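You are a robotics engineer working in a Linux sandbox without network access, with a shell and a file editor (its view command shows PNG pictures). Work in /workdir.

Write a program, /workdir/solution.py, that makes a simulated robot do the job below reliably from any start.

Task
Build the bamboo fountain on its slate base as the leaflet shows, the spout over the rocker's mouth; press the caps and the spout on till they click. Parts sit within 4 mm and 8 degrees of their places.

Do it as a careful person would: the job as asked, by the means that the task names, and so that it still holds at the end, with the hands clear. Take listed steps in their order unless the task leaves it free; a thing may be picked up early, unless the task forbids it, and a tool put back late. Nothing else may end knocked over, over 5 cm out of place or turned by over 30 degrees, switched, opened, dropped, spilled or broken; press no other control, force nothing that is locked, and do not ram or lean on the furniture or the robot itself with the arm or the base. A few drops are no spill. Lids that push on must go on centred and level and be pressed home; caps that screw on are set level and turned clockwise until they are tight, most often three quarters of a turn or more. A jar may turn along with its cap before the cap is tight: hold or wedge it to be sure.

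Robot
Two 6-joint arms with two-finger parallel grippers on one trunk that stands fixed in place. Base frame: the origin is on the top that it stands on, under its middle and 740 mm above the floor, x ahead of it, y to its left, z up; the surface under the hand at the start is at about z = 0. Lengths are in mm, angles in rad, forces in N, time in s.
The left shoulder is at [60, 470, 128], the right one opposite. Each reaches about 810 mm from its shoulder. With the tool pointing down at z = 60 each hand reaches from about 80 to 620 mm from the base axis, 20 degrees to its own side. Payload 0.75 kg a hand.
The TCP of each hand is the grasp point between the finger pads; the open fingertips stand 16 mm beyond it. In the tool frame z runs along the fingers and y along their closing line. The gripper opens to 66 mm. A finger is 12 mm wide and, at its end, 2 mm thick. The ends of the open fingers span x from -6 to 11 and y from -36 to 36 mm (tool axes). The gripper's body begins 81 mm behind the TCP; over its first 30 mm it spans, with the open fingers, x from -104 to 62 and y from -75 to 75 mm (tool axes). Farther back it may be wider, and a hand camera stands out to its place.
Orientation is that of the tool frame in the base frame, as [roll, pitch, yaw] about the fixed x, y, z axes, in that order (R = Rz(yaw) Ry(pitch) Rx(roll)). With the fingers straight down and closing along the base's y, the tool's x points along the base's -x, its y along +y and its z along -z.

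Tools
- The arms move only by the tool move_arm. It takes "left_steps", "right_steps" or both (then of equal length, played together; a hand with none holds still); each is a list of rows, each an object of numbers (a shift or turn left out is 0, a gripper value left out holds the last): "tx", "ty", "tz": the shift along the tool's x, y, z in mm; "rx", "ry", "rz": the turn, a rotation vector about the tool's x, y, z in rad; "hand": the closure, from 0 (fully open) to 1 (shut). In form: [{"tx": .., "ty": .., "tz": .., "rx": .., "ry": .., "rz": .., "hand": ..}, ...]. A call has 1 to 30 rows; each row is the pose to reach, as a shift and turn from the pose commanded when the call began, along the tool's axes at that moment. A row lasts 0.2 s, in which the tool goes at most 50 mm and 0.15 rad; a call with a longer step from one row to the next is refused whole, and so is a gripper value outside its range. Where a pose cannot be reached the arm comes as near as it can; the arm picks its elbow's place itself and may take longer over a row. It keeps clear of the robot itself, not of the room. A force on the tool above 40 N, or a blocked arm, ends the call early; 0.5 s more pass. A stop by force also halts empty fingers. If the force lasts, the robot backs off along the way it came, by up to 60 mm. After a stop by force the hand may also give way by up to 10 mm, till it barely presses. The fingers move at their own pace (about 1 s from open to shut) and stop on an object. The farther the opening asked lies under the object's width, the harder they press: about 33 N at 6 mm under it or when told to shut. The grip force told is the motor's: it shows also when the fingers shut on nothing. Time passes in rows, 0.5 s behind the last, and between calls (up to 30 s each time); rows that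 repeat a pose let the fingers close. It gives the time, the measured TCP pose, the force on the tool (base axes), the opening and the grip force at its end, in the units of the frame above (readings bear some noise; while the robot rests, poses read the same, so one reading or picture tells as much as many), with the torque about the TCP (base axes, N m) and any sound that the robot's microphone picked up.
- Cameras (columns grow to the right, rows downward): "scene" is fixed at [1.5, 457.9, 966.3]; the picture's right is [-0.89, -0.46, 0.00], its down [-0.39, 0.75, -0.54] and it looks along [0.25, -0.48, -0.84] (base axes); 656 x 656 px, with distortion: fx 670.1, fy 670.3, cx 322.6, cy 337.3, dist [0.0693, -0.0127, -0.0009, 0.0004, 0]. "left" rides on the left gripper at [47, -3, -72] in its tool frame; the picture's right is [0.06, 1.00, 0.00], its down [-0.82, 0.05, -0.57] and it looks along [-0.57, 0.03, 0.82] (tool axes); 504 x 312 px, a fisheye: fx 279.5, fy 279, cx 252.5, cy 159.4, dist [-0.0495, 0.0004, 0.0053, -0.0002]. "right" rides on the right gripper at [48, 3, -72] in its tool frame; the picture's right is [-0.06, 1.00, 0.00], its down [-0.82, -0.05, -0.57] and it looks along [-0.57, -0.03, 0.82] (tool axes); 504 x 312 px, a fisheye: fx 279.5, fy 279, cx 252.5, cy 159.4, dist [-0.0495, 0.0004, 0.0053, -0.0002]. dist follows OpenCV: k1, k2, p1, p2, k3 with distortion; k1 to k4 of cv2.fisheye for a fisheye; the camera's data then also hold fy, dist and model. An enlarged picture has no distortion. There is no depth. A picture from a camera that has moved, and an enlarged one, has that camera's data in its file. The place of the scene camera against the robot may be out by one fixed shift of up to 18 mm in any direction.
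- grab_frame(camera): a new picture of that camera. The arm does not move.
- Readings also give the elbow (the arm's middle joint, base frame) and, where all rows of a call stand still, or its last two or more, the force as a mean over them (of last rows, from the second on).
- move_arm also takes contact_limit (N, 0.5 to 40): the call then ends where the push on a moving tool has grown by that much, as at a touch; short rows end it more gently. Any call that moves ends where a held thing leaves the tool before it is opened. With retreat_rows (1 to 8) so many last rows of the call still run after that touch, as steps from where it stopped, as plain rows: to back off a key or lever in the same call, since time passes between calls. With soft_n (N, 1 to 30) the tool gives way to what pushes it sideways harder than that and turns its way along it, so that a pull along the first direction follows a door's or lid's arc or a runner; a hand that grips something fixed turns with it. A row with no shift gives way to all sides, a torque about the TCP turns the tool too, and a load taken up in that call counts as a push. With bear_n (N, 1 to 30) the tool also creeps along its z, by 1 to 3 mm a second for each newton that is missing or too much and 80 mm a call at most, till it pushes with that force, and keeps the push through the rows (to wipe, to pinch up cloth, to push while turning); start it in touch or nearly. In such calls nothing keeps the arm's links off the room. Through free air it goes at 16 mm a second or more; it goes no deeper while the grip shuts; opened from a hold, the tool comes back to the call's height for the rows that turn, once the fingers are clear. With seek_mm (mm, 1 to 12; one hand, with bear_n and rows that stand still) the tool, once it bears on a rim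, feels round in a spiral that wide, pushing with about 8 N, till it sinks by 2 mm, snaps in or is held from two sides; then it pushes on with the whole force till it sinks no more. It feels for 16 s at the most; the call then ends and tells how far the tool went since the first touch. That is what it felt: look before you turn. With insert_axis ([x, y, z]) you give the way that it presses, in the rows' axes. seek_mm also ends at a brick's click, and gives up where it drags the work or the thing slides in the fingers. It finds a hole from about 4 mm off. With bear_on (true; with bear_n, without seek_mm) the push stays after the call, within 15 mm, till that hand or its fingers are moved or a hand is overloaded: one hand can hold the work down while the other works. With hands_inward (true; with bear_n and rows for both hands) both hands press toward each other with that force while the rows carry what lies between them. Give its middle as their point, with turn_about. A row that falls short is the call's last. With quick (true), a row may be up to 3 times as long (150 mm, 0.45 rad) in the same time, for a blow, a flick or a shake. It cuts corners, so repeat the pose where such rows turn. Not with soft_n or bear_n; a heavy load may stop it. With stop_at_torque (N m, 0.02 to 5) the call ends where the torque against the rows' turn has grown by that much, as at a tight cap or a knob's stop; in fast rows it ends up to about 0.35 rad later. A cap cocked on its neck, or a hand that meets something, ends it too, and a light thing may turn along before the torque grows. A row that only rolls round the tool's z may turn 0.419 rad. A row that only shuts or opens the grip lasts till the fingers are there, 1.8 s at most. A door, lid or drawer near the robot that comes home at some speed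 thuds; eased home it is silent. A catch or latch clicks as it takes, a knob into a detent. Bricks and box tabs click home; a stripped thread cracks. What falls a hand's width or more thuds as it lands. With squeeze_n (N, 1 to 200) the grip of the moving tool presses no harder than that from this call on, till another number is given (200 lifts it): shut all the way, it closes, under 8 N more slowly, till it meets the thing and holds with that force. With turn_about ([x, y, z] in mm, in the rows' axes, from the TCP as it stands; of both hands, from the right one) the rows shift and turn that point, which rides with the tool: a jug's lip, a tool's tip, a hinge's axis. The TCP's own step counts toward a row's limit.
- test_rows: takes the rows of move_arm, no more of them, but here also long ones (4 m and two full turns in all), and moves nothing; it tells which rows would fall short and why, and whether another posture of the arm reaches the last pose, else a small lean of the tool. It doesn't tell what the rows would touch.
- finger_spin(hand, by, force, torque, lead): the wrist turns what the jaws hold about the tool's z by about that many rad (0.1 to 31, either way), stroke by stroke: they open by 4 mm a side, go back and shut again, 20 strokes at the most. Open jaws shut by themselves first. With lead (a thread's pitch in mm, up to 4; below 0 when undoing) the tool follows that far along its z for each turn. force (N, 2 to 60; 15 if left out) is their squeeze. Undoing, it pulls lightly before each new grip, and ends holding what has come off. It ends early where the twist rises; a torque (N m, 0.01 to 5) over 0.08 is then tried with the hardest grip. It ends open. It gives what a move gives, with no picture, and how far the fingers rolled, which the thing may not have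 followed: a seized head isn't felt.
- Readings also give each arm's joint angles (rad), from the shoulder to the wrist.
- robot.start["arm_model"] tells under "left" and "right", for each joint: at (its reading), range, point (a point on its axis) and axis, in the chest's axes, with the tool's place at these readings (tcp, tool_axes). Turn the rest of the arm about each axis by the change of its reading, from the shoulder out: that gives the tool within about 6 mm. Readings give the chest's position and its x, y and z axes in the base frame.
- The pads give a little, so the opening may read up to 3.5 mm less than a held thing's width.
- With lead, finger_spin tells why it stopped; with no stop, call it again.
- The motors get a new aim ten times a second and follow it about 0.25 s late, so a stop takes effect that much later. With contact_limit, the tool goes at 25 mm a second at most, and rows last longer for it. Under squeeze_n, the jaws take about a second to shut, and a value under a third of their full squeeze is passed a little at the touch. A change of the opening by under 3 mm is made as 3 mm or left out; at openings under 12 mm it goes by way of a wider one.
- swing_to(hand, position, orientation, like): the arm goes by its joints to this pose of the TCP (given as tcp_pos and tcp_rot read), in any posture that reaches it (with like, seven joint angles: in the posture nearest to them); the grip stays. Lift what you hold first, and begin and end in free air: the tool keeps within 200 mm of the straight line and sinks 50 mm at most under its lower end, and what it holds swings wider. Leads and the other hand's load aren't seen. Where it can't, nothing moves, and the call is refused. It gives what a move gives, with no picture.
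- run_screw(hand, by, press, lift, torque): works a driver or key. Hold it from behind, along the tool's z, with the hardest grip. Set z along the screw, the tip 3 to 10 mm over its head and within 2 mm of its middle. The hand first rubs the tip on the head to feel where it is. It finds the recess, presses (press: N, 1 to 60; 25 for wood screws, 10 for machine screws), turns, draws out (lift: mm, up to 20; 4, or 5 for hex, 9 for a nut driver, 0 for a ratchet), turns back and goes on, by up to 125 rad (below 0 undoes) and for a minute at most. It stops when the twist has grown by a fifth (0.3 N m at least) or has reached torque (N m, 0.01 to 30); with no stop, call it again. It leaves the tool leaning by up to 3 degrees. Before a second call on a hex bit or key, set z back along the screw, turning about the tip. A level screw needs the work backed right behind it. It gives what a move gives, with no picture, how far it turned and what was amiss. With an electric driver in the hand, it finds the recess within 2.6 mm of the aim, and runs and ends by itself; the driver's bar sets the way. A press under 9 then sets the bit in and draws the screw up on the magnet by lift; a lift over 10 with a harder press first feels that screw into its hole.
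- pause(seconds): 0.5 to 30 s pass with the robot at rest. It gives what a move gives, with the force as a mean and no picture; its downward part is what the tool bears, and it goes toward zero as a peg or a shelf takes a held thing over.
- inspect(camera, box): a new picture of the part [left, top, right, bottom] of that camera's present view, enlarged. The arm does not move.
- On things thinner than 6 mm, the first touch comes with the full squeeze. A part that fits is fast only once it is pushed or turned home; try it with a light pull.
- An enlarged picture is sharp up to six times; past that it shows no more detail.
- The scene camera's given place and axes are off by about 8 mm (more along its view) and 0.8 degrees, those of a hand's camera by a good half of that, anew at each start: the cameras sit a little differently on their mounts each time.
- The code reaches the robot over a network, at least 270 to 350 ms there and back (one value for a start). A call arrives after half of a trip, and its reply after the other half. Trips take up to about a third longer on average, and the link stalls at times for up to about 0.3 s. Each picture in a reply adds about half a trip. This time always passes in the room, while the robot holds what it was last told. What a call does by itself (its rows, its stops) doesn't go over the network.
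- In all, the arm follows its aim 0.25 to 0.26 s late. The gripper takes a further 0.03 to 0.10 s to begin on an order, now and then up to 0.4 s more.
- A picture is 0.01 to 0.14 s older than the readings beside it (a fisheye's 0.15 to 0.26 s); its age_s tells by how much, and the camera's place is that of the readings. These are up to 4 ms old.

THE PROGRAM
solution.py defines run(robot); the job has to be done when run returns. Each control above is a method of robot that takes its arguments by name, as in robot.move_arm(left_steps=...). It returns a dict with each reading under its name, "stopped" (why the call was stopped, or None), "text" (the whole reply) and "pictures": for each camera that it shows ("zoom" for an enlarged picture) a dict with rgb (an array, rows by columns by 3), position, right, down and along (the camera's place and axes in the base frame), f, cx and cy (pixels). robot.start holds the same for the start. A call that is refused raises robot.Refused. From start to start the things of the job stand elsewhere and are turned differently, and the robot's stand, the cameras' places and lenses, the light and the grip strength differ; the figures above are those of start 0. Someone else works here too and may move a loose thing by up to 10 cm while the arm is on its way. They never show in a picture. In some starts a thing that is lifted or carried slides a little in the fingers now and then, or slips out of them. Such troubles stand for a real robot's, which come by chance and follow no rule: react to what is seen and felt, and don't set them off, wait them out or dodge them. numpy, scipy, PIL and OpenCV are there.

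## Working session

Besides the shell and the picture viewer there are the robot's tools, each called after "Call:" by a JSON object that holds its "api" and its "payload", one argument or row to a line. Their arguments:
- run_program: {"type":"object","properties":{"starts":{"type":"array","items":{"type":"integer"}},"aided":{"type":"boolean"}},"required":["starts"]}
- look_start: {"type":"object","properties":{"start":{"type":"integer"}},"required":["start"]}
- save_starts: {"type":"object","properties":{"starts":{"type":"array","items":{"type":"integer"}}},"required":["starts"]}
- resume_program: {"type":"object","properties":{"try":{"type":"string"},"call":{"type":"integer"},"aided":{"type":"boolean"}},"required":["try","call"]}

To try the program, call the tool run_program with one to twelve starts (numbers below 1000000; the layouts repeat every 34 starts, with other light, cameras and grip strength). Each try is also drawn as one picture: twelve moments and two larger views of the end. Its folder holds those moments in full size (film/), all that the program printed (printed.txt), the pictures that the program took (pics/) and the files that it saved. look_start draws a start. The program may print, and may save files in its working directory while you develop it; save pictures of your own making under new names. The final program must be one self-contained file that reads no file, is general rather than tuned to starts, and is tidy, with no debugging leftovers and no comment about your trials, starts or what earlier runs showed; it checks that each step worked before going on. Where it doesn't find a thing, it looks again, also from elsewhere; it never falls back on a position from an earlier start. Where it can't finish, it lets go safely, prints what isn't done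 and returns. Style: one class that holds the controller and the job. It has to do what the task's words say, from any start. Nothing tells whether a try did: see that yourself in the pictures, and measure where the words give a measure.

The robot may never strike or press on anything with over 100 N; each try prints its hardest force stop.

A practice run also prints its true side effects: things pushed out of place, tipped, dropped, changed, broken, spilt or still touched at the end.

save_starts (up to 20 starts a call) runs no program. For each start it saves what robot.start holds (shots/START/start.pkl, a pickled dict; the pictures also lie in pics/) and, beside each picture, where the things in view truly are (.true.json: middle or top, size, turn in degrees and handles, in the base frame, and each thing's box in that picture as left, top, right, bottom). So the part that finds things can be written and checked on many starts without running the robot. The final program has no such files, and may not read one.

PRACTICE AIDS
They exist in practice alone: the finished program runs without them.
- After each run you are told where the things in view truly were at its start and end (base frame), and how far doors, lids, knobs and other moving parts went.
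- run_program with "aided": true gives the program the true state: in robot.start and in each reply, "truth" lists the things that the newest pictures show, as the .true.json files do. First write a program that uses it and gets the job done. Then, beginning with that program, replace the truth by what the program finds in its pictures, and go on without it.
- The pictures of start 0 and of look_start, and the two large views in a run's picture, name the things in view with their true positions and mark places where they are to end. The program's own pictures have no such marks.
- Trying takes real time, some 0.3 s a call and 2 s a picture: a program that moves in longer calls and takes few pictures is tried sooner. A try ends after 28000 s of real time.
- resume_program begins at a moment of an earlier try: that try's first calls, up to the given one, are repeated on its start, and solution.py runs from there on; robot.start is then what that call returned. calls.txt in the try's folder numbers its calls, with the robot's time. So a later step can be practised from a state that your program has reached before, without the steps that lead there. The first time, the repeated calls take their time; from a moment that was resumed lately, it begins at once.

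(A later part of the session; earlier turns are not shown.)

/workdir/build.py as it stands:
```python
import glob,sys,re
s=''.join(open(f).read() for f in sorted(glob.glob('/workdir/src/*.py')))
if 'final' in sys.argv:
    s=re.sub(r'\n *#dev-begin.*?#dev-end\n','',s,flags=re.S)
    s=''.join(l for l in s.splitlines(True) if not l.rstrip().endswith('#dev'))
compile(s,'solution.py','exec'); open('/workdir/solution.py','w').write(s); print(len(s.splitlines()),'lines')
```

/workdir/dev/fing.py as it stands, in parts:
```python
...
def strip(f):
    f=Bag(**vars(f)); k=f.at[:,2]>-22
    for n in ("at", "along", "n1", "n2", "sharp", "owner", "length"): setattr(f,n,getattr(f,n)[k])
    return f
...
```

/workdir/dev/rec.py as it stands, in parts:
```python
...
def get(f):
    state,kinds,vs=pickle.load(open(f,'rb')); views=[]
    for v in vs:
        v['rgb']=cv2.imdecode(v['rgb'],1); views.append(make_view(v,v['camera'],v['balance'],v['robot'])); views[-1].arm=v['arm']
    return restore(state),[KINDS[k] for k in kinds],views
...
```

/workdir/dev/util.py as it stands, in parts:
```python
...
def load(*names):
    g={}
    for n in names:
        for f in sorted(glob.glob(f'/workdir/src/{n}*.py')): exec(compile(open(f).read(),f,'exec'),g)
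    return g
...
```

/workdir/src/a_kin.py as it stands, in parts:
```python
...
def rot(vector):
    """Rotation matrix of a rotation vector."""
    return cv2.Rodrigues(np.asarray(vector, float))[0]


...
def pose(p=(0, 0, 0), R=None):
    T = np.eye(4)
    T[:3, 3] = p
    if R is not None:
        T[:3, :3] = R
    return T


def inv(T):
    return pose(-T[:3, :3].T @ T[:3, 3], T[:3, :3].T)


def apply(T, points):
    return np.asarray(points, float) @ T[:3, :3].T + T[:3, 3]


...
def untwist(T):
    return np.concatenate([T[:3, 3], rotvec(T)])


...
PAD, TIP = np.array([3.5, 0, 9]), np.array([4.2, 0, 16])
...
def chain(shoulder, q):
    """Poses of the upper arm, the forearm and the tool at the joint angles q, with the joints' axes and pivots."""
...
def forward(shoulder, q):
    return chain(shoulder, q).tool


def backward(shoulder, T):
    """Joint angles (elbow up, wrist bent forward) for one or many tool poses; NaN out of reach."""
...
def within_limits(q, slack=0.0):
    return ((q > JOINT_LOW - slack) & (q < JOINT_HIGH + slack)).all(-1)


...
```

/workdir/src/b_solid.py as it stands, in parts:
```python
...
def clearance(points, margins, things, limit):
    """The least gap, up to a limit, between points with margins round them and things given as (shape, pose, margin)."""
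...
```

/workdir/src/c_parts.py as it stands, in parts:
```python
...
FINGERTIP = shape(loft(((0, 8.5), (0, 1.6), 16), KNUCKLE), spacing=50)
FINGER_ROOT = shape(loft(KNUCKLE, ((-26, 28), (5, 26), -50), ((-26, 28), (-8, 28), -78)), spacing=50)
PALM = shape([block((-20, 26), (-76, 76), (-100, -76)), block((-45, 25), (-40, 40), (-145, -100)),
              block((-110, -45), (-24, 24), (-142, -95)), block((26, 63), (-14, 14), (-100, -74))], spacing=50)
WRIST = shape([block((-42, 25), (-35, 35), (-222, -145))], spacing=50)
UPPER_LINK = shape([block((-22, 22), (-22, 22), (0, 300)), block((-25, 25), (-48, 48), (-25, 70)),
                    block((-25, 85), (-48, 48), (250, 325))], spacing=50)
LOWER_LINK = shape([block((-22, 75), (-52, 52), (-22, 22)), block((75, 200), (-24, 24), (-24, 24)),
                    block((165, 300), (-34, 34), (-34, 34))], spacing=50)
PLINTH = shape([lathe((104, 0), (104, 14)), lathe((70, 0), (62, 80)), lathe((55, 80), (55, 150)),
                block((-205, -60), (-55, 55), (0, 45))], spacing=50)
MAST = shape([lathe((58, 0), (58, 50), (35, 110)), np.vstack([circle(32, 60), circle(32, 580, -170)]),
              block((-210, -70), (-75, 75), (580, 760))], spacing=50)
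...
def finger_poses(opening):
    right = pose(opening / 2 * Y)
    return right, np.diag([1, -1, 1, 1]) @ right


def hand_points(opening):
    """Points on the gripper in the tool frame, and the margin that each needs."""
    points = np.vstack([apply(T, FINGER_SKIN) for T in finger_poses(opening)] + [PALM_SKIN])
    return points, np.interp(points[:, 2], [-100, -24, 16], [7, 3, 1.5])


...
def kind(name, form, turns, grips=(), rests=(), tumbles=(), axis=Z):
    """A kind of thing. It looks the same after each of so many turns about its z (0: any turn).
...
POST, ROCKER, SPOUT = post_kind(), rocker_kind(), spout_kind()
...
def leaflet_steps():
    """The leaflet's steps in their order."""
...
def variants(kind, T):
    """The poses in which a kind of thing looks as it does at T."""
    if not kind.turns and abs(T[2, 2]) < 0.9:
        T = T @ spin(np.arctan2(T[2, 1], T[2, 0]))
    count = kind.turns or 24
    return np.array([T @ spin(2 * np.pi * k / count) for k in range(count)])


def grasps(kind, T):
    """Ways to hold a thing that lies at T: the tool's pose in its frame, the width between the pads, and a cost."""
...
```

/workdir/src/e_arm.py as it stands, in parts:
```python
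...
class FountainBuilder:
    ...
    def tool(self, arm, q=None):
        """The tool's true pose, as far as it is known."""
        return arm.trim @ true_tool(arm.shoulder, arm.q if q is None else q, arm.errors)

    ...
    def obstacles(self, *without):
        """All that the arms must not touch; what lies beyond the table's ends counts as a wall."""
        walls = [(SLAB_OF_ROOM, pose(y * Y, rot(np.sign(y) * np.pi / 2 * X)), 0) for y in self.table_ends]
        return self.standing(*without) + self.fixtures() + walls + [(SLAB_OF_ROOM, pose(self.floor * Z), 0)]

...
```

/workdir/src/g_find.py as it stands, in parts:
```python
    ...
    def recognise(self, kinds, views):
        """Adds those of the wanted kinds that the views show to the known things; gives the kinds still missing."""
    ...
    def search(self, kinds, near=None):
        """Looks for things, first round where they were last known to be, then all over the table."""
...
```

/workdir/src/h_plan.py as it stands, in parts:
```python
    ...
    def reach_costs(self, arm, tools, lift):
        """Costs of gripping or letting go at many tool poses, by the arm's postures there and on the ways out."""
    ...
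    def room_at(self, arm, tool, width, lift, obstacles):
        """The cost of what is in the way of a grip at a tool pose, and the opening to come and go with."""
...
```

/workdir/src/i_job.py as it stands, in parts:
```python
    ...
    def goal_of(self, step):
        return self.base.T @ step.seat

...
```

```bash
cd /workdir && grep "reply" runs/012_start19/log.txt | cut -c1-520 | head -8; grep "PLAN rail" runs/012_start19/log.txt; cat dev/exp4.py | head -60; cat dev/util.py
```

```text
[ 619.2 c  55]    reply: left None ["left hand out of reach, approached as far as the arm can: row 22 (row 22: the arm would meet the robot's body; short by 6.0 mm and 0.0 rad)"] [-0.684 -0.536  2.571 -0.26   1.241  2.201]
[ 622.7 c  55]    reply: left None ["left hand out of reach, approached as far as the arm can: row 1 (row 1: the arm would meet the robot's body; short by 3.0 mm and 0.0 rad)"] [-0.684 -0.531  2.571 -0.265  1.239  2.206]
[ 627.4 c  55]    reply: left None ["left hand out of reach, approached as far as the arm can: row 2 (row 2: the arm would meet the robot's body; short by 5.0 mm and 0.0 rad)"] [-0.71  -0.517  2.63  -0.264  1.155  2.206]
[ 628.7 c  55]    reply: left None ["left hand out of reach, approached as far as the arm can: row 2 (row 2: the arm would meet the robot's body; short by 4.0 mm and 0.0 rad)"] [-0.71  -0.517  2.63  -0.264  1.157  2.206]
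[ 630.0 c  55]    reply: left None ["left hand out of reach, approached as far as the arm can: row 2 (row 2: the arm would meet the robot's body; short by 6.0 mm and 0.0 rad)"] [-0.71  -0.517  2.63  -0.264  1.157  2.206]
[ 631.3 c  55]    reply: left None ["left hand out of reach, approached as far as the arm can: row 2 (row 2: the arm would meet the robot's body; short by 3.0 mm and 0.0 rad)"] [-0.714 -0.518  2.63  -0.264  1.157  2.206]
[ 632.6 c  55]    reply: left None ["left hand out of reach, approached as far as the arm can: row 2 (row 2: the arm would meet the robot's body; short by 5.0 mm and 0.0 rad)"] [-0.714 -0.518  2.63  -0.264  1.157  2.206]
[ 634.0 c  55]    reply: left None ["left hand out of reach, approached as far as the arm can: row 3 (row 3: the arm would meet the robot's body; short by 13.0 mm and 0.017 rad)"] [-0.717 -0.522  2.63  -0.264  1.166  2.201]
[ 610.1 c  54] PLAN rail left final cost 2.28 pad [26.  0. 10.] z [-0.253 -0.065 -0.965] [-0.004 -0.259 -0.966] 42 42
[ 654.0 c  56] PLAN rail left final cost 2.4 pad [26.  0. 10.] z [-0.252 -0.062 -0.966] [-0.004 -0.259 -0.966] 42 42
[ 685.0 c  60] PLAN rail left final cost 2.43 pad [26.  0. 10.] z [-0.251 -0.063 -0.966] [-0.004 -0.259 -0.966] 42 42
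import pickle
SG={'left':np.array([-1,1,1,-1,1,-1.]),'right':np.ones(6)}
def rpy(r): return rot(r[2]*Z)@rot(r[1]*Y)@rot(r[0]*X)
def run(robot):
    s=robot.start
    sh={h:np.array(s['arm_model'][h]['point'][1])+[0,0,128] for h in SG}
    rq=lambda r,h: np.delete(r[h+'_joint angles'],2)*SG[h]
    cmd={}
    log=[]
    b=[t for t in s['truth'] if t['name']=='slate base'][0]['centre']; b=np.array([b[0]-7,b[1],20.])
    park={h:pose(sh[h]+[250,0,200],leaning(0,0)) for h in SG}
    for h in SG:
        robot.move_arm(**{h+'_steps':[dict(tz=-30),dict(tz=-60)]})
        r=robot.swing_to(hand=h,position=list(park[h][:3,3]),orientation=[np.pi,0,np.pi])
        cmd[h]=backward(sh[h],park[h])
    def go(h,q,hand=0):
        q0=cmd[h]; n=1
        while True:
            Ts=[forward(sh[h],q0+(q-q0)*i/n) for i in range(n+1)]
            d=np.array([untwist(inv(a)@c) for a,c in zip(Ts,Ts[1:])])
            if np.linalg.norm(d[:,:3],axis=1).max()<45 and np.linalg.norm(d[:,3:],axis=1).max()<.14: break
            n+=1
        for k in range(0,n,30):
            rows=[dict(zip(('tx','ty','tz','rx','ry','rz'),map(float,untwist(inv(Ts[k])@T))),hand=hand) for T in Ts[k+1:k+31]]
            r=robot.move_arm(**{h+'_steps':rows})
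        if r['stopped']: print('STOP',r['stopped'])
        cmd[h]=q
        return robot.pause(seconds=.5)
    rng=np.random.default_rng(int(abs(s['pictures']['scene']['position'][0])))
    for h in SG:
        for t in s['truth']:
            aim=np.array(t['centre'])
            if t['name']=='slate base' or (aim[1]>0)!=(h=='left'): continue
            n=0
            for _ in range(3000):
                d=aim-sh[h]; hd=np.arctan2(d[1],d[0])
                R=leaning(hd+rng.uniform(-2.2,2.2),(-.4,0,.3,.55,.6)[n]+rng.normal(0,.05))
                dist=rng.uniform(230,330 if n<3 else 450)
                cam=aim-R@[-.4,0,.916]*dist
                T=pose(cam-R@[47,0,-72],R)
                q=backward(sh[h],T)
                if q is None or T[2,3]<200 or T[0,3]>430 or T[1,3]>500 or (T[0,3]<200 and abs(T[1,3])<250) or q[2]<.5 or q[2]>2.3 or q[4]<.3 or q[4]>2.1 or abs(q[5])>2.8 or abs(q[3])>1.5: continue
                w=chain(sh[h],q)[2]
                if w[0]<150 or w[1]>520 or w[0]>480: continue
                if min(forward(sh[h],cmd[h]+(q-cmd[h])*t)[2,3] for t in np.linspace(0,1,10))<195: continue
                r=go(h,q); w=max(48,18+.55*max(t['size'])*279/dist); v=max(w,104)
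                log.append(dict(kind='view',t=t,h=h,cmd=q,r=r,pic=robot.inspect(camera=h,box=[int(k) for k in (252-w,v-w,252+w,v+w)])['pictures']['zoom']))
                n+=1
                if n==5: break
        go(h,backward(sh[h],park[h]))
    h='right'; spot=np.array([480,-560,0.]) if b[1]>0 else np.array([540,-600,0.])
    for lean in (0,.6):
        R=leaning(-.2,lean); P=lambda z: backward(sh[h],pose(spot+[0,0,z],R))
        go(h,P(200),1); go(h,P(70),1)
        for z in range(50,-6,-5): log.append(dict(kind='press',z=z,lean=lean,cmd=P(z),r=go(h,P(z),1)))
        for j in range(6):
            for sg in (1,-1):
                q=P(0)+np.eye(6)[j]*sg*.015; log.append(dict(kind='press',z=j,lean=lean,cmd=q,r=go(h,q,1)))
        go(h,P(70),1);go(h,P(200),1)
    pickle.dump(dict(log=log,start=s,b=b),open('log.pkl','wb'))
import cv2, numpy as np, pickle, glob, sys
def sheet(ims,cols,path='/workdir/tmp/a.png',size=None,gain=1.0):
    ims=[cv2.resize(i,(size,int(size*i.shape[0]/i.shape[1])),interpolation=cv2.INTER_AREA) if size else i for i in ims]
    H=max(i.shape[0] for i in ims);W=max(i.shape[1] for i in ims)
    ims=[cv2.copyMakeBorder(i,0,H-i.shape[0],0,W-i.shape[1],0) for i in ims]
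    while len(ims)%cols: ims.append(ims[0]*0)
    o=np.vstack([np.hstack(ims[i:i+cols]) for i in range(0,len(ims),cols)])
    cv2.imwrite(path,np.clip(o[:,:,::-1]*gain,0,255).astype(np.uint8))
np.set_printoptions(precision=3,suppress=True,linewidth=170)
def load(*names):
    g={}
    for n in names:
        for f in sorted(glob.glob(f'/workdir/src/{n}*.py')): exec(compile(open(f).read(),f,'exec'),g)
    return g
def campose(p):
    R=np.array([p['right'],p['down'],p['along']]).T; u,_,v=np.linalg.svd(R); T=np.eye(4); T[:3,:3]=u@v; T[:3,3]=p['position']; return T
def overlay(rgb,lines,s=1):
    im=cv2.resize(rgb,None,fx=s,fy=s,interpolation=cv2.INTER_CUBIC)
    for l in lines:
        for i,p in enumerate(l.pixels):
            ok=hasattr(l,'strength') and ((abs(l.offset[i])<max(1.2,.6*l.zoom[i]))*l.strength[i]).max()>.1
            u=((p+.5)*s).astype(int); im[u[1]:u[1]+1,u[0]:u[0]+1]=(0,255,255) if ok else (255,0,0)
    return im
def dim_rows(g,view,C,T,form,forms,line,things=(),h=.15):
    """jacobian of normal displacement wrt shape params, pose twist in the camera frame"""
    from scipy.spatial import cKDTree
    M=g['inv'](C)@T; local=g['apply'](M,line.at); px=g['project'](view,local)
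    key=lambda f,i:np.hstack([f.at[i],8*(f.n1[i]+f.n2[i])])
    J=[]
    for f in forms:
        if not hasattr(f,'tree'): f.tree=cKDTree(key(f,slice(None)))
        j=f.tree.query(key(form,line.index))[1]
        d=f.at[j]-line.at; al=f.along[j]; d-=al*(d*al).sum(1)[:,None]; d[np.linalg.norm(d,axis=1)>5*h]=0
        J.append(((g['project'](view,g['apply'](M,line.at+d))-px)*line.normal).sum(1)/h)
    depth=local[:,2:]
    push=np.hstack([line.normal,-(line.normal*local[:,:2]).sum(1)[:,None]/depth])*view.f/depth
    return np.array(J).T,np.hstack([push,np.cross(local,push)]),px
```

```bash
cd /workdir && ls shots; ls shots/4 shots/4/pics; python - <<'E'
import json
d=json.load(open('/workdir/shots/4/pics/000_scene.true.json'))
print(json.dumps(d)[:1500])
E
```

```text
0
1
10
11
12
13
14
15
16
17
18
19
2
3
4
5
6
7
8
9
shots/4:
pics
start.pkl

shots/4/pics:
000_left.json
000_left.png
000_left.true.json
000_right.json
000_right.png
000_right.true.json
000_scene.json
000_scene.png
000_scene.true.json
{"time_s": 0.0, "things": [{"name": "catch bowl", "centre": [350.0, -255.0, 15.0], "size": [56.0, 56.0, 30.0], "yaw": 118.0, "tilt": 0, "foot_top_z": [0.0, 30.0], "box": [378, 418, 401, 440]}, {"name": "knocking stone", "centre": [212.0, -101.0, 18.0], "size": [40.0, 38.0, 36.0], "yaw": 81.0, "tilt": 0, "foot_top_z": [0.0, 36.0], "box": [300, 406, 315, 424]}, {"name": "forked post", "centre": [486.0, 4.0, 14.0], "size": [28.0, 28.0, 103.0], "yaw": -130.0, "tilt": 90, "foot_top_z": [0.0, 28.0], "box": [369, 350, 393, 361]}, {"name": "forked post", "centre": [425.0, 308.0, 14.0], "size": [28.0, 28.0, 103.0], "yaw": 52.0, "tilt": 90, "foot_top_z": [-6.0, 33.0], "box": [278, 301, 314, 313]}, {"name": "bamboo rocker", "centre": [525.0, -295.0, 15.0], "size": [185.0, 94.0, 29.0], "yaw":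 173.0, "tilt": 0, "foot_top_z": [0.0, 29.0], "box": [420, 400, 489, 430]}, {"name": "bamboo column", "centre": [367.0, -164.0, 50.0], "size": [30.0, 29.0, 100.0], "yaw": 39.0, "tilt": 0, "foot_top_z": [0.0, 100.0], "box": [367, 377, 380, 415]}, {"name": "corded collar", "centre": [171.0, 129.0, 7.0], "size": [35.0, 33.0, 13.0], "yaw": 4.0, "tilt": 0, "foot_top_z": [0.0, 13.0], "box": [242, 367, 256, 379]}, {"name": "short cane", "centre": [219.0, 163.0, 33.0], "size": [17.0, 17.0, 66.0], "yaw": 60.0, "tilt": 0, "foot_top_z": [0.0, 66.0], "box": [254, 341, 261, 363]}, {"name": "medium cane", "centre": [301.0, 399.0, 48.0], "size": [17.0, 17.0, 84.0], "yaw": -101.0, "tilt": 0, "foot_top_z": [6.0, 90.0
```

```bash
cd /workdir && cat > dev/lay.py <<'E'
import json,glob,numpy as np,pickle
def layout(s):
    T=[]
    for c in ('scene','left','right'):
        for t in json.load(open(f'/workdir/shots/{s}/pics/000_{c}.true.json'))['things']:
            if not any(u['name']==t['name'] and u['centre']==t['centre'] for u in T): T.append(t)
    return T
if __name__=='__main__':
  for s in range(20):
    T=layout(s); st=pickle.load(open(f'/workdir/shots/{s}/start.pkl','rb'))
    sh=st['arm_model']['left']['point'][1]
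    print(s,'sh',np.round(sh[:2]),' '.join('%s(%d,%d,%d%s)'%(t['name'].split()[-1][:4] if 'cane' not in t['name'] else t['name'][:1]+t['name'][4:5].strip()+'C',*t['centre'],'' if not t['tilt'] else ',t%d'%t['tilt']) for t in sorted(T,key=lambda t:t['name'].split()[-1]+t['name'])))
E
python dev/lay.py
```

```text
0 sh [ 60. 470.] base(357,-120,80) bowl(314,-642,15) lC(285,147,57) leC(285,239,66) muC(285,193,48) stC(155,319,33) cap(362,-422,11) cap(143,-229,11) coll(226,-233,7) colu(279,-469,50) post(509,248,14,t90) post(395,312,14,t90) rail(127,92,6) rock(470,-446,15) spou(138,-108,12,t90) ston(656,-410,18)
1 sh [ 60. 470.] base(357,80,80) bowl(322,-335,15) lC(268,394,57) leC(300,481,66) muC(284,438,48) cap(330,-408,11) cap(270,-207,11) coll(217,43,7) colu(276,-103,50) hold(309,404,11) post(538,450,14,t90) post(532,138,14,t90) rail(475,349,6) rock(467,-215,15) spou(153,226,12,t90) ston(205,-50,18)
2 sh [ 60. 470.] base(357,80,80) bowl(208,12,15) lC(285,347,57) leC(285,439,66) muC(285,393,48) stC(526,291,33) cap(177,-375,11) cap(333,-320,11) coll(506,-55,7) colu(286,-103,50) post(474,314,14,t90) post(172,136,14,t90) rail(179,316,6) rock(511,-357,15) spou(479,476,12,t90) ston(209,-449,18)
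3 sh [ 60. 470.] base(357,30,80) bowl(225,-72,15) lC(285,297,57) leC(285,389,66) muC(285,343,48) stC(578,267,33) cap(411,-447,11) cap(340,-445,11) coll(181,-236,7) colu(282,-154,50) post(158,173,14,t90) post(184,75,14,t90) rail(435,298,6) rock(411,-244,15) spou(429,406,12,t90) ston(89,-241,18)
4 sh [ 60. 470.] base(357,30,80) bowl(350,-255,15) lC(292,354,57) leC(310,444,66) muC(301,399,48) stC(219,163,33) cap(100,-271,11) cap(261,-225,11) coll(171,129,7) colu(367,-164,50) post(486,4,14,t90) post(425,308,14,t90) rail(509,351,6) rock(525,-295,15) spou(123,217,12,t90) ston(212,-101,18)
5 sh [ 60. 470.] base(357,80,80) bowl(356,-143,15) lC(322,310,57) leC(297,399,66) muC(310,355,48) stC(236,148,33) cap(349,-237,11) cap(389,-402,11) coll(150,88,7) colu(58,-216,50) post(482,110,14,t90) post(424,530,14,t90) rail(111,344,6) rock(487,-200,15) spou(474,279,12,t90) ston(58,-302,18)
6 sh [ 60. 470.] bowl(177,-131,15) lC(273,219,57) leC(283,310,66) muC(278,264,48) stC(153,43,33) cap(326,-230,11) cap(168,-363,11) coll(306,-309,7) colu(452,-428,50) hold(310,238,11) post(359,449,14,t90) post(103,208,14,t90) rail(524,272,6) rock(459,-292,15) spou(434,198,12,t90) ston(246,-490,18)
7 sh [ 60. 470.] base(357,-20,80) bowl(117,-104,15) lC(285,247,57) leC(285,339,66) muC(285,293,48) stC(215,85,33) cap(366,-302,11) cap(172,-278,11) coll(291,-236,7) colu(401,-352,50) post(360,114,36,t90) post(499,160,14,t90) rail(146,313,6) rock(483,-308,15) spou(399,472,12,t90) ston(306,-407,18)
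8 sh [ 60. 470.] base(357,130,80) bowl(203,-168,15) lC(285,397,57) leC(285,489,66) muC(285,443,48) stC(584,445,33) cap(172,114,11) cap(195,-39,11) coll(289,-384,7) colu(416,-77,50) post(224,376,14,t90) post(519,528,14,t90) rail(497,253,6) rock(493,-233,15) spou(465,409,12,t90) ston(279,-58,18)
9 sh [ 60. 470.] base(357,-20,80) bowl(318,-387,15) lC(296,245,57) leC(304,337,66) muC(300,291,48) stC(119,317,33) cap(247,-468,11) cap(278,-266,11) coll(375,-250,7) colu(195,-202,50) post(268,455,14,t90) post(444,247,14,t90) rail(215,159,6) rock(535,-397,15) spou(481,384,12,t90) ston(195,-96,18)
10 sh [ 60. 470.] base(357,80,80) bowl(510,-40,15) lC(297,339,57) leC(292,430,66) muC(294,384,48) stC(527,305,33) cap(122,-13,11) cap(131,-151,11) coll(284,-266,7) colu(255,-99,50) post(187,72,14,t90) post(128,216,14,t90) rail(438,436,6) rock(452,-223,15) spou(513,77,12,t90) ston(338,-180,18)
11 sh [ 60. 470.] base(357,80,80) bowl(429,-204,15) lC(247,380,57) leC(265,470,66) muC(256,425,48) stC(446,281,33) cap(247,-346,11) cap(310,-326,11) coll(321,-176,7) colu(508,-113,50) post(555,293,14,t90) post(182,156,14,t90) rail(468,407,6) rock(490,-339,15) spou(562,430,12,t90) ston(202,71,18)
12 sh [ 60. 470.] base(357,80,80) bowl(387,-412,15) lC(282,359,57) leC(280,451,66) muC(281,405,48) stC(253,-105,33) cap(141,-40,11) cap(222,-216,11) coll(209,-64,7) colu(289,-185,50) post(433,344,14,t90) post(198,90,14,t90) rail(74,328,6) rock(460,-208,15) spou(513,352,12,t90) ston(520,-374,18)
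13 sh [ 60. 470.] base(357,130,80) bowl(495,-35,15) lC(258,436,57) leC(265,528,66) muC(261,482,48) stC(144,161,33) cap(221,-137,11) cap(311,-332,11) coll(228,39,7) colu(318,-247,50) post(520,312,14,t90) post(515,127,14,t90) rail(585,509,6) rock(479,-204,15) spou(499,394,12,t90) ston(438,-339,18)
14 sh [ 60. 470.] base(307,30,80) bowl(285,-166,15) lC(235,297,57) leC(235,389,66) muC(235,343,48) stC(471,184,33) cap(196,-193,11) cap(102,-287,11) coll(453,-456,7) colu(100,-76,50) post(346,526,14,t90) post(151,246,14,t90) rail(460,297,6) rock(426,-227,15) spou(457,87,12,t90) ston(277,-329,18)
15 sh [ 60. 470.] base(307,30,80) bowl(442,-92,15) lC(212,294,57) leC(209,386,66) muC(211,340,48) stC(466,307,33) cap(300,-385,11) cap(214,-162,11) coll(425,-401,7) colu(58,-313,50) post(103,180,14,t90) post(273,482,52) rail(358,399,6) rock(379,-246,15) spou(374,239,12,t90) ston(199,-411,18)
16 sh [ 60. 470.] base(307,30,80) bowl(231,-350,15) lC(257,264,57) leC(238,354,66) muC(248,309,48) stC(437,460,33) cap(142,-95,11) cap(156,-362,11) coll(205,-161,7) colu(305,-410,50) post(107,62,14,t90) post(88,226,14,t90) rail(437,255,6) rock(390,-240,15) spou(459,91,12,t90) ston(284,-232,18)
17 sh [ 60. 470.] base(357,-20,80) bowl(420,-292,15) lC(172,229,57) leC(192,319,66) muC(182,274,48) stC(172,24,33) cap(293,-319,11) cap(184,-147,11) coll(167,-379,7) colu(71,-285,50) post(525,215,14,t90) post(459,444,14,t90) rail(325,468,6) rock(445,-442,15) spou(485,-109,12,t90) ston(193,-220,18)
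18 sh [ 60. 470.] base(307,30,80) bowl(276,-423,15) lC(205,282,57) leC(193,374,66) muC(199,328,48) stC(146,-9,33) cap(125,-88,11) cap(199,-164,11) coll(179,55,7) colu(158,-339,50) post(271,449,14,t90) post(506,264,14,t90) rail(377,250,6) rock(439,-340,15) spou(497,355,12,t90) ston(320,-280,18)
19 sh [ 60. 470.] base(307,80,80) bowl(267,-296,15) lC(235,347,57) leC(241,433,66,t10) muC(235,393,48) stC(502,287,33) cap(150,-20,11) cap(34,-91,11) coll(227,-407,7) colu(94,-346,50) post(399,462,14,t90) post(177,212,52) rail(102,338,6) rock(464,-258,15) spou(394,311,12,t90) ston(376,-102,18)
```

```bash
cd /workdir && cat > dev/exp5.py <<'E'
import pickle
def run(robot):
    s=robot.start; rng=np.random.default_rng(0); log=[]
    sh={h:np.add(s['arm_model'][h]['point'][1],s['chest position']) for h in ('left','right')}
    down=rot(np.pi*Y)
    park={'left':pose([330,200,280],down),'right':pose([330,-400,280],down)}
    for h in park:
        robot.move_arm(**{h+'_steps':[dict(tz=-30),dict(tz=-60)]})
        r=robot.swing_to(hand=h,position=list(park[h][:3,3]),orientation=[np.pi,0,np.pi])
    h='right'; n=0
    while n<700:
        mode='own' if n<450 else 'mast' if n<550 else 'arm'
        lean=rng.uniform(0,1.1); a=rng.uniform(-np.pi,np.pi)
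        R=rot(lean*np.array([np.cos(a),np.sin(a),0]))@rot(rng.uniform(-np.pi,np.pi)*Z)@down
        z=rng.uniform(10,60) if rng.random()<.6 else rng.uniform(60,350)
        if mode=='own':
            b=rng.uniform(-.5,1.8); d=np.array([np.cos(b),np.sin(b),0]); P=[sh[h]*[1,1,0]+z*Z+d*k for k in np.linspace(300,40,30)]
        elif mode=='mast':
            b=rng.uniform(-1.5,.3); d=np.array([np.cos(b),np.sin(b),0]); P=[z*Z+d*k for k in np.linspace(260,0,30)]
        else:
            b=rng.uniform(-2.2,-1); d=np.array([np.cos(b),np.sin(b),0]); P=[park['left'][:3,3]+rng.uniform(-100,50)*Z+d*k for k in [0]]; P=[P[0]+d*k for k in np.linspace(330,0,30)]
        Ts=[pose(p,R) for p in P]; Q=np.array([backward(sh[h],T) for T in Ts]); ok=within_limits(Q)
        if not ok[:12].all(): continue
        k=30 if ok.all() else ok.argmin()
        rows=[dict(zip(('tx','ty','tz','rx','ry','rz'),map(float,untwist(inv(park[h])@T)))) for T in Ts[:k]]
        try: t=robot.test_rows(right_steps=rows)
        except robot.Refused as e: print(e); n+=1; continue
        log.append(dict(mode=mode,Q=Q[:k],text=t['text'],keys=list(t))); n+=1
    pickle.dump(dict(log=log,sh=sh,park=park,r=r),open('log.pkl','wb'))
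E
cat src/a_kin.py dev/exp5.py > solution.py
```

```text
(no output)
```

Call:
{"api": "run_program", "payload": {
  "starts": [0],
  "aided": true
}}

```text
start 0: the program ran to its end; ended at 262 s after 704 calls; force stops 0; side effects: none; picture: runs/013_start0/film.png
truly, at the start (base frame, mm): catch bowl middle [314.0, -642.0, 15.0], turned 52.0 degrees; knocking stone middle [656.0, -410.0, 18.0], turned 152.0 degrees; forked post middle [509.0, 248.0, 14.0], turned 151.0 degrees; forked post middle [395.0, 312.0, 14.0], turned -121.0 degrees; bamboo rocker middle [470.0, -446.0, 15.0], turned -91.0 degrees; bamboo column middle [279.0, -469.0, 50.0], turned -143.0 degrees; corded collar middle [226.0, -233.0, 7.0], turned 105.0 degrees; short cane middle [155.0, 319.0, 33.0], turned 85.0 degrees; medium cane middle [285.0, 193.0, 48.0], turned -90.0 degrees; long cane middle [285.0, 147.0, 57.0], turned -90.0 degrees; longest cane middle [285.0, 239.0, 66.0], turned -90.0 degrees; fence rail middle [127.0, 92.0, 6.0], turned 42.0 degrees; post cap middle [362.0, -422.0, 11.0], turned 83.0 degrees; post cap middle [143.0, -229.0, 11.0], turned 39.0 degrees; bamboo spout middle [138.0, -108.0, 12.0], turned 146.0 degrees; slate base middle [357.0, -120.0, 80.0], turned -90.0 degrees
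truly, at the end (base frame, mm): catch bowl middle [314.0, -642.0, 15.0], turned 52.0 degrees; knocking stone middle [656.0, -410.0, 18.0], turned 152.0 degrees; forked post middle [509.0, 248.0, 14.0], turned 151.0 degrees; forked post middle [395.0, 312.0, 14.0], turned -121.0 degrees; bamboo rocker middle [470.0, -446.0, 15.0], turned -91.0 degrees; bamboo column middle [279.0, -469.0, 50.0], turned -143.0 degrees; corded collar middle [226.0, -233.0, 7.0], turned 105.0 degrees; medium cane middle [285.0, 193.0, 48.0], turned -90.0 degrees; long cane middle [285.0, 147.0, 57.0], turned -90.0 degrees; longest cane middle [285.0, 239.0, 66.0], turned -90.0 degrees; fence rail middle [127.0, 92.0, 6.0], turned 42.0 degrees; post cap middle [362.0, -422.0, 11.0], turned 83.0 degrees; post cap middle [143.0, -229.0, 11.0], turned 39.0 degrees; bamboo spout middle [138.0, -108.0, 12.0], turned 146.0 degrees; bamboo holder middle [320.0, 170.0, 11.0], turned -90.0 degrees; slate base middle [357.0, -120.0, 80.0], turned -90.0 degrees
```

```bash
cd /workdir/dev && cat > self1.py <<'E'
from util import *
import re,collections
g=load('a_','b_','c_'); globals().update({k:v for k,v in g.items() if k[0]!='_'})
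D=pickle.load(open('/workdir/runs/013_start0/log.pkl','rb')); L=D['log']; sh=D['sh']['right']
print(L[0]['keys'])
print(collections.Counter((l['mode'],re.sub(r'(row [\d]+, )+','',re.sub(r'-?[\d.]+','N',l['text']))[:150]) for l in L).most_common(12))
print([l['text'] for l in L if 'body' in l['text']][:2])
E
OMP_NUM_THREADS=1 python self1.py
```

```text
['stopped', 'text', 'right hand would fall short', 'truth', 'pictures']
[(('arm', 'every row is in reach'), 123), (('own', 'every row is in reach'), 105), (('own', "right hand would fall short: row N, N, N, N, N, N, N, N, N, N, N, N (row N: the arm would meet the robot's body; short by N mm and N rad; no clear pos"), 38), (('own', "right hand would fall short: row N, N, N, N, N, N, N, N, N, N (row N: the arm would meet the robot's body; short by N mm and N rad; no clear posture r"), 31), (('own', "right hand would fall short: row N, N, N, N, N, N, N, N (row N: the arm would meet the robot's body; short by N mm and N rad; no clear posture reaches"), 29), (('own', "right hand would fall short: row N, N, N, N, N, N (row N: the arm would meet the robot's body; short by N mm and N rad; no clear posture reaches the l"), 28), (('own', "right hand would fall short: row N, N, N, N, N, N, N, N, N (row N: the arm would meet the robot's body; short by N mm and N rad; no clear posture reac"), 25), (('own', "right hand would fall short: row N, N, N, N, N, N, N (row N: the arm would meet the robot's body; short by N mm and N rad; no clear posture reaches th"), 25), (('own', "right hand would fall short: row N, N, N, N, N, N, N, N, N, N, N, N, N (row N: the arm would meet the robot's body; short by N mm and N rad; no clear "), 22), (('own', "right hand would fall short: row N, N, N, N, N, N, N, N, N, N, N (row N: the arm would meet the robot's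 body; short by N mm and N rad; no clear postur"), 20), (('mast', 'right hand would fall short: row N, N, N, N, N, N, N, N, N, N, N, N, N, N, N, N, N, N, N, N, N, N, N, N, N, N, N, N, N, N (row N: joint N at its end ('), 19), (('own', "right hand would fall short: row N, N, N, N, N (row N: the arm would meet the robot's body; short by N mm and N rad; no clear posture reaches the last"), 18)]
["right hand would fall short: row 18, 19, 20, 21, 22, 23, 24, 25, 26, 27, 28, 29, 30 (row 18: the arm would meet the robot's body; short by 5.0 mm and 0.0 rad; no clear posture reaches the last pose from here)", "right hand would fall short: row 20, 21, 22, 23, 24, 25, 26, 27, 28, 29, 30 (row 20: the arm would meet the robot's body; short by 5.0 mm and 0.0 rad; no clear posture reaches the last pose from here)"]
```

```bash
cd /workdir/dev && cat > self1.py <<'E'
from util import *
import re,collections
g=load('a_','b_','c_'); globals().update({k:v for k,v in g.items() if k[0]!='_'})
D=pickle.load(open('/workdir/runs/013_start0/log.pkl','rb')); L=D['log']; sh=D['sh']['right']
for l in L:
    m=re.search(r'\(row (\d+): ([^;]*);',l['text']); l['k']=int(m[1])-1 if m else len(l['Q']); l['why']=re.sub(r'[-\d.]+\)','',m[2])[:40] if m else ''
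    m=re.search(r'short by ([\d.]+)',l['text']); l['short']=float(m[1]) if m else 0
def bodies(shd,q):
    c=chain(shd,q); return [(UPPER_LINK,c.upper,0),(LOWER_LINK,c.lower,0),(WRIST,c.tool,0),(PALM,c.tool,0)]+[(f,c.tool@T,0) for T in finger_poses(66) for f in (FINGERTIP,FINGER_ROOT)]
HP=hand_points(66)[0]
def feats(q):
    c=chain(sh,q); P=apply(c.tool,HP)
    return [clearance(P,0,[b],150) for b in ((UPPER_LINK,c.upper,0),(PLINTH,pose(sh*[1,1,0]),0),(MAST,pose([0,0,0]),0))]+[clearance(P,0,bodies(D['sh']['left'],backward(D['sh']['left'],D['park']['left'])),150)]
if __name__=='__main__':
  print(collections.Counter((l['mode'],l['why']) for l in L))
  for mode in ('own','mast','arm'):
    F=np.array([feats(l['Q'][l['k']]) for l in L if l['mode']==mode and l['k']>0 and l['why'] and 'joint' not in l['why'] and l['short']<13])
    if not len(F): continue
    for j in range(4):
        s=F[F.argmin(1)==j][:,j]
        if len(s): print(mode,j,len(s),np.percentile(s,[0,10,50,90,98,100]))
    F=np.array([feats(l['Q'][-1]) for l in L if l['mode']==mode and not l['why']]); print(' free ends',np.percentile(F.min(1),[0,10,50]) if len(F) else '')
E
OMP_NUM_THREADS=1 python self1.py
```

```text
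Counter({('own', "the arm would meet the robot's body"): 300, ('arm', ''): 123, ('own', ''): 105, ('mast', "the arm would meet the robot's body"): 69, ('own', 'joint 6 at its end (1 is at the shoulder'): 45, ('arm', 'joint 6 at its end (1 is at the shoulder'): 27, ('mast', 'joint 6 at its end (1 is at the shoulder'): 25, ('mast', ''): 6})
own 0 8 [ 5.853  6.231 11.052 21.139 29.944 32.145]
own 1 290 [-22.235  -3.962  19.166  34.634  41.931  45.668]
 free ends [-9.173  9.416 60.946]
mast 2 69 [-27.789 -19.465 -13.09   -5.127  -2.421   5.036]
 free ends [-2.306  2.888 15.222]
```

```bash
cd /workdir/dev && cat > self2.py <<'E'
from self1 import *
B=[l for l in L if l['mode']=='own' and l['k']>0 and 'body' in l['why'] and l['short']<13]
PB=[apply(forward(sh,l['Q'][l['k']]+(l['Q'][l['k']-1]-l['Q'][l['k']])*min(l['short']/9,1)),HP)-sh*[1,1,0] for l in B]
PF=[apply(forward(sh,q),HP)-sh*[1,1,0] for l in L if l['mode']=='own' for q in l['Q'][max(l['k']-2,0):l['k']]]
A=np.vstack(PF); r=np.hypot(A[:,0],A[:,1])
print([(z,round(r[(A[:,2]>=z)&(A[:,2]<z+15)].min())) for z in range(-15,330,15)])
res=[]
for r0 in range(100,150,5):
  for r1 in range(50,130,5):
    for h in (60,75,90,105):
     for r2 in (55,65,75):
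      d=[]
      for P in PB:
        r=np.hypot(P[:,0],P[:,1]); z=P[:,2]
        d.append(min(np.maximum((r-r0-(r1-r0)*z/h)*h/np.hypot(h,r1-r0),z-h).min(),np.maximum(r-r2,z-160).min()))
      d=np.array(d); res.append((np.abs(d).mean(),r0,r1,h,r2,np.percentile(d,[0,10,50,90,97,100])))
for x in sorted(res,key=lambda x:x[0])[:6]: print(x)
print([ (l['Q'][0][5].round(2),l['k']) for l in L if 'joint 6' in l['why']][:30])
E
OMP_NUM_THREADS=1 python self2.py
```

```text
[(-15, 107), (0, 100), (15, 102), (30, 102), (45, 106), (60, 102), (75, 76), (90, 62), (105, 56), (120, 34), (135, 21), (150, 20), (165, 12), (180, 3), (195, 1), (210, 1), (225, 1), (240, 1), (255, 1), (270, 1), (285, 0), (300, 1), (315, 1)]
(np.float64(4.279211720685656), 105, 115, 75, 55, array([-22.752,  -6.502,   0.645,   6.294,   9.344,  31.163]))
(np.float64(4.339360648153501), 100, 115, 75, 55, array([-22.752,  -5.714,   1.   ,   7.347,   9.766,  31.163]))
(np.float64(4.360462732446248), 110, 110, 90, 55, array([-22.752,  -5.818,   0.839,   6.738,   9.613,  31.163]))
(np.float64(4.36198670205386), 110, 115, 75, 55, array([-22.752,  -6.963,   0.242,   5.798,   8.794,  31.163]))
(np.float64(4.3689021162301485), 105, 115, 90, 55, array([-22.752,  -7.926,  -1.528,   4.916,   8.717,  31.163]))
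(np.float64(4.429080516822305), 100, 115, 90, 55, array([-22.752,  -7.606,  -1.147,   5.925,  10.997,  31.163]))
[(np.float64(-0.95), 0), (np.float64(-2.42), 0), (np.float64(-1.98), 0), (np.float64(2.65), 0), (np.float64(2.75), 0), (np.float64(-1.51), 0), (np.float64(-2.09), 0), (np.float64(-2.52), 0), (np.float64(-2.63), 0), (np.float64(-2.81), 0), (np.float64(-2.58), 0), (np.float64(2.87), 0), (np.float64(-2.12), 0), (np.float64(-2.35), 0), (np.float64(1.95), 0), (np.float64(2.86), 0), (np.float64(-2.82), 0), (np.float64(2.91), 0), (np.float64(-2.22), 0), (np.float64(-2.69), 0), (np.float64(-2.17), 0), (np.float64(2.68), 0), (np.float64(-2.39), 0), (np.float64(-0.77), 0), (np.float64(-2.48), 0), (np.float64(-2.34), 0), (np.float64(-2.06), 0), (np.float64(-0.18), 0), (np.float64(-2.62), 0), (np.float64(-2.73), 0)]
```

```bash
cd /workdir/dev && ls ../runs/012*/search*; cat > t4.py <<'E'
from rec import *
b,kinds,views=get(sorted(glob.glob('/workdir/runs/012_start7/search*'))[-1]); b.dev_findings=lambda f:None; b.dev_found=lambda f:None
print([k.name for k in b.recognise(kinds,views)])
part=b.things[-1]; print(part.T)
for t in b.things: print(t.kind.name,t.built,apply(t.T,t.kind.form.centre).round())
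step=leaflet_steps()[9]; goal=b.goal_of(step)
H=grasps(part.kind,part.T); print(len(H))
obs=b.obstacles(part)
for h in H:
  if .2<abs(h.tool[0,1])<.98 and apply(h.tool,PAD)[2]>60:
    for T in variants(POST,goal):
      for arm in b.arms:
        tool=T@h.tool; c=b.reach_costs(arm,tool[None],40)[0]
        if np.isfinite(c) and tool[2,2]>-.8: print(arm.side,tool[:3,2].round(2),'x',tool[2,0].round(1),round(c,1),b.room_at(arm,tool,28,40,obs))
E
OMP_NUM_THREADS=1 python t4.py
```

```text
../runs/012_start0/search025.pkl
../runs/012_start0/search026.pkl
../runs/012_start0/search027.pkl
../runs/012_start15/search025.pkl
../runs/012_start19/search025.pkl
../runs/012_start19/search049.pkl
../runs/012_start2/search025.pkl
../runs/012_start3/search025.pkl
../runs/012_start35/search025.pkl
../runs/012_start35/search097.pkl
../runs/012_start4/search025.pkl
../runs/012_start7/search025.pkl
../runs/012_start7/search074.pkl
[]
[[ -0.124   0.415   0.901 350.254]
 [  0.25   -0.866   0.434 140.937]
 [  0.96    0.279   0.004  13.333]
 [  0.      0.      0.      1.   ]]
slate base True [355. -15.  80.]
leaflet False [ 678. -131.  130.]
holder False [323. 276.  10.]
rocker False [ 489. -304.   15.]
post False [504. 166.  13.]
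column True [411.  52.  72.]
bowl True [355.  62.  30.]
spout False [403. 479.  12.]
stone True [ 356. -117.   34.]
cap False [ 370. -298.   11.]
rail True [418. -93.  53.]
cap False [ 176. -273.   11.]
longest cane True [417. -54.  66.]
collar True [411.  52. 128.]
long cane True [417. -81.  57.]
medium cane True [ 417. -107.   48.]
short cane True [ 417. -132.   39.]
post False [397. 163.  14.]
288
right [-0.28  0.96 -0.  ] x -1.0 1.4 (inf, 66.0)
right [-0.27  0.93 -0.26] x -1.0 1.0 (inf, 66.0)
right [-0.24  0.83 -0.5 ] x -0.9 0.7 (inf, 66.0)
left [ 0.24 -0.83 -0.5 ] x -0.9 0.9 (inf, 66.0)
right [-0.2   0.68 -0.71] x -0.7 0.4 (inf, 66.0)
left [ 0.2  -0.68 -0.71] x -0.7 0.3 (inf, 66.0)
left [ 0.2  -0.68 -0.71] x 0.7 0.4 (inf, 66.0)
right [-0.2   0.68 -0.71] x 0.7 0.4 (inf, 66.0)
left [ 0.24 -0.83 -0.5 ] x 0.9 0.8 (inf, 66.0)
right [-0.24  0.83 -0.5 ] x 0.9 0.6 (inf, 66.0)
right [-0.27  0.93 -0.26] x 1.0 0.9 (inf, 66.0)
right [-0.28  0.96 -0.  ] x 1.0 1.3 (inf, 66.0)
right [-0.28  0.96 -0.  ] x 1.0 1.3 (inf, 66.0)
right [-0.27  0.93 -0.26] x 1.0 0.9 (inf, 66.0)
right [-0.24  0.83 -0.5 ] x 0.9 0.6 (inf, 66.0)
left [ 0.24 -0.83 -0.5 ] x 0.9 0.8 (inf, 66.0)
right [-0.2   0.68 -0.71] x 0.7 0.4 (inf, 66.0)
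left [ 0.2  -0.68 -0.71] x 0.7 0.4 (inf, 66.0)
left [ 0.2  -0.68 -0.71] x -0.7 0.3 (inf, 66.0)
right [-0.2   0.68 -0.71] x -0.7 0.4 (inf, 66.0)
left [ 0.24 -0.83 -0.5 ] x -0.9 0.9 (inf, 66.0)
right [-0.24  0.83 -0.5 ] x -0.9 0.7 (inf, 66.0)
right [-0.27  0.93 -0.26] x -1.0 1.0 (inf, 66.0)
right [-0.28  0.96 -0.  ] x -1.0 1.4 (inf, 66.0)
```

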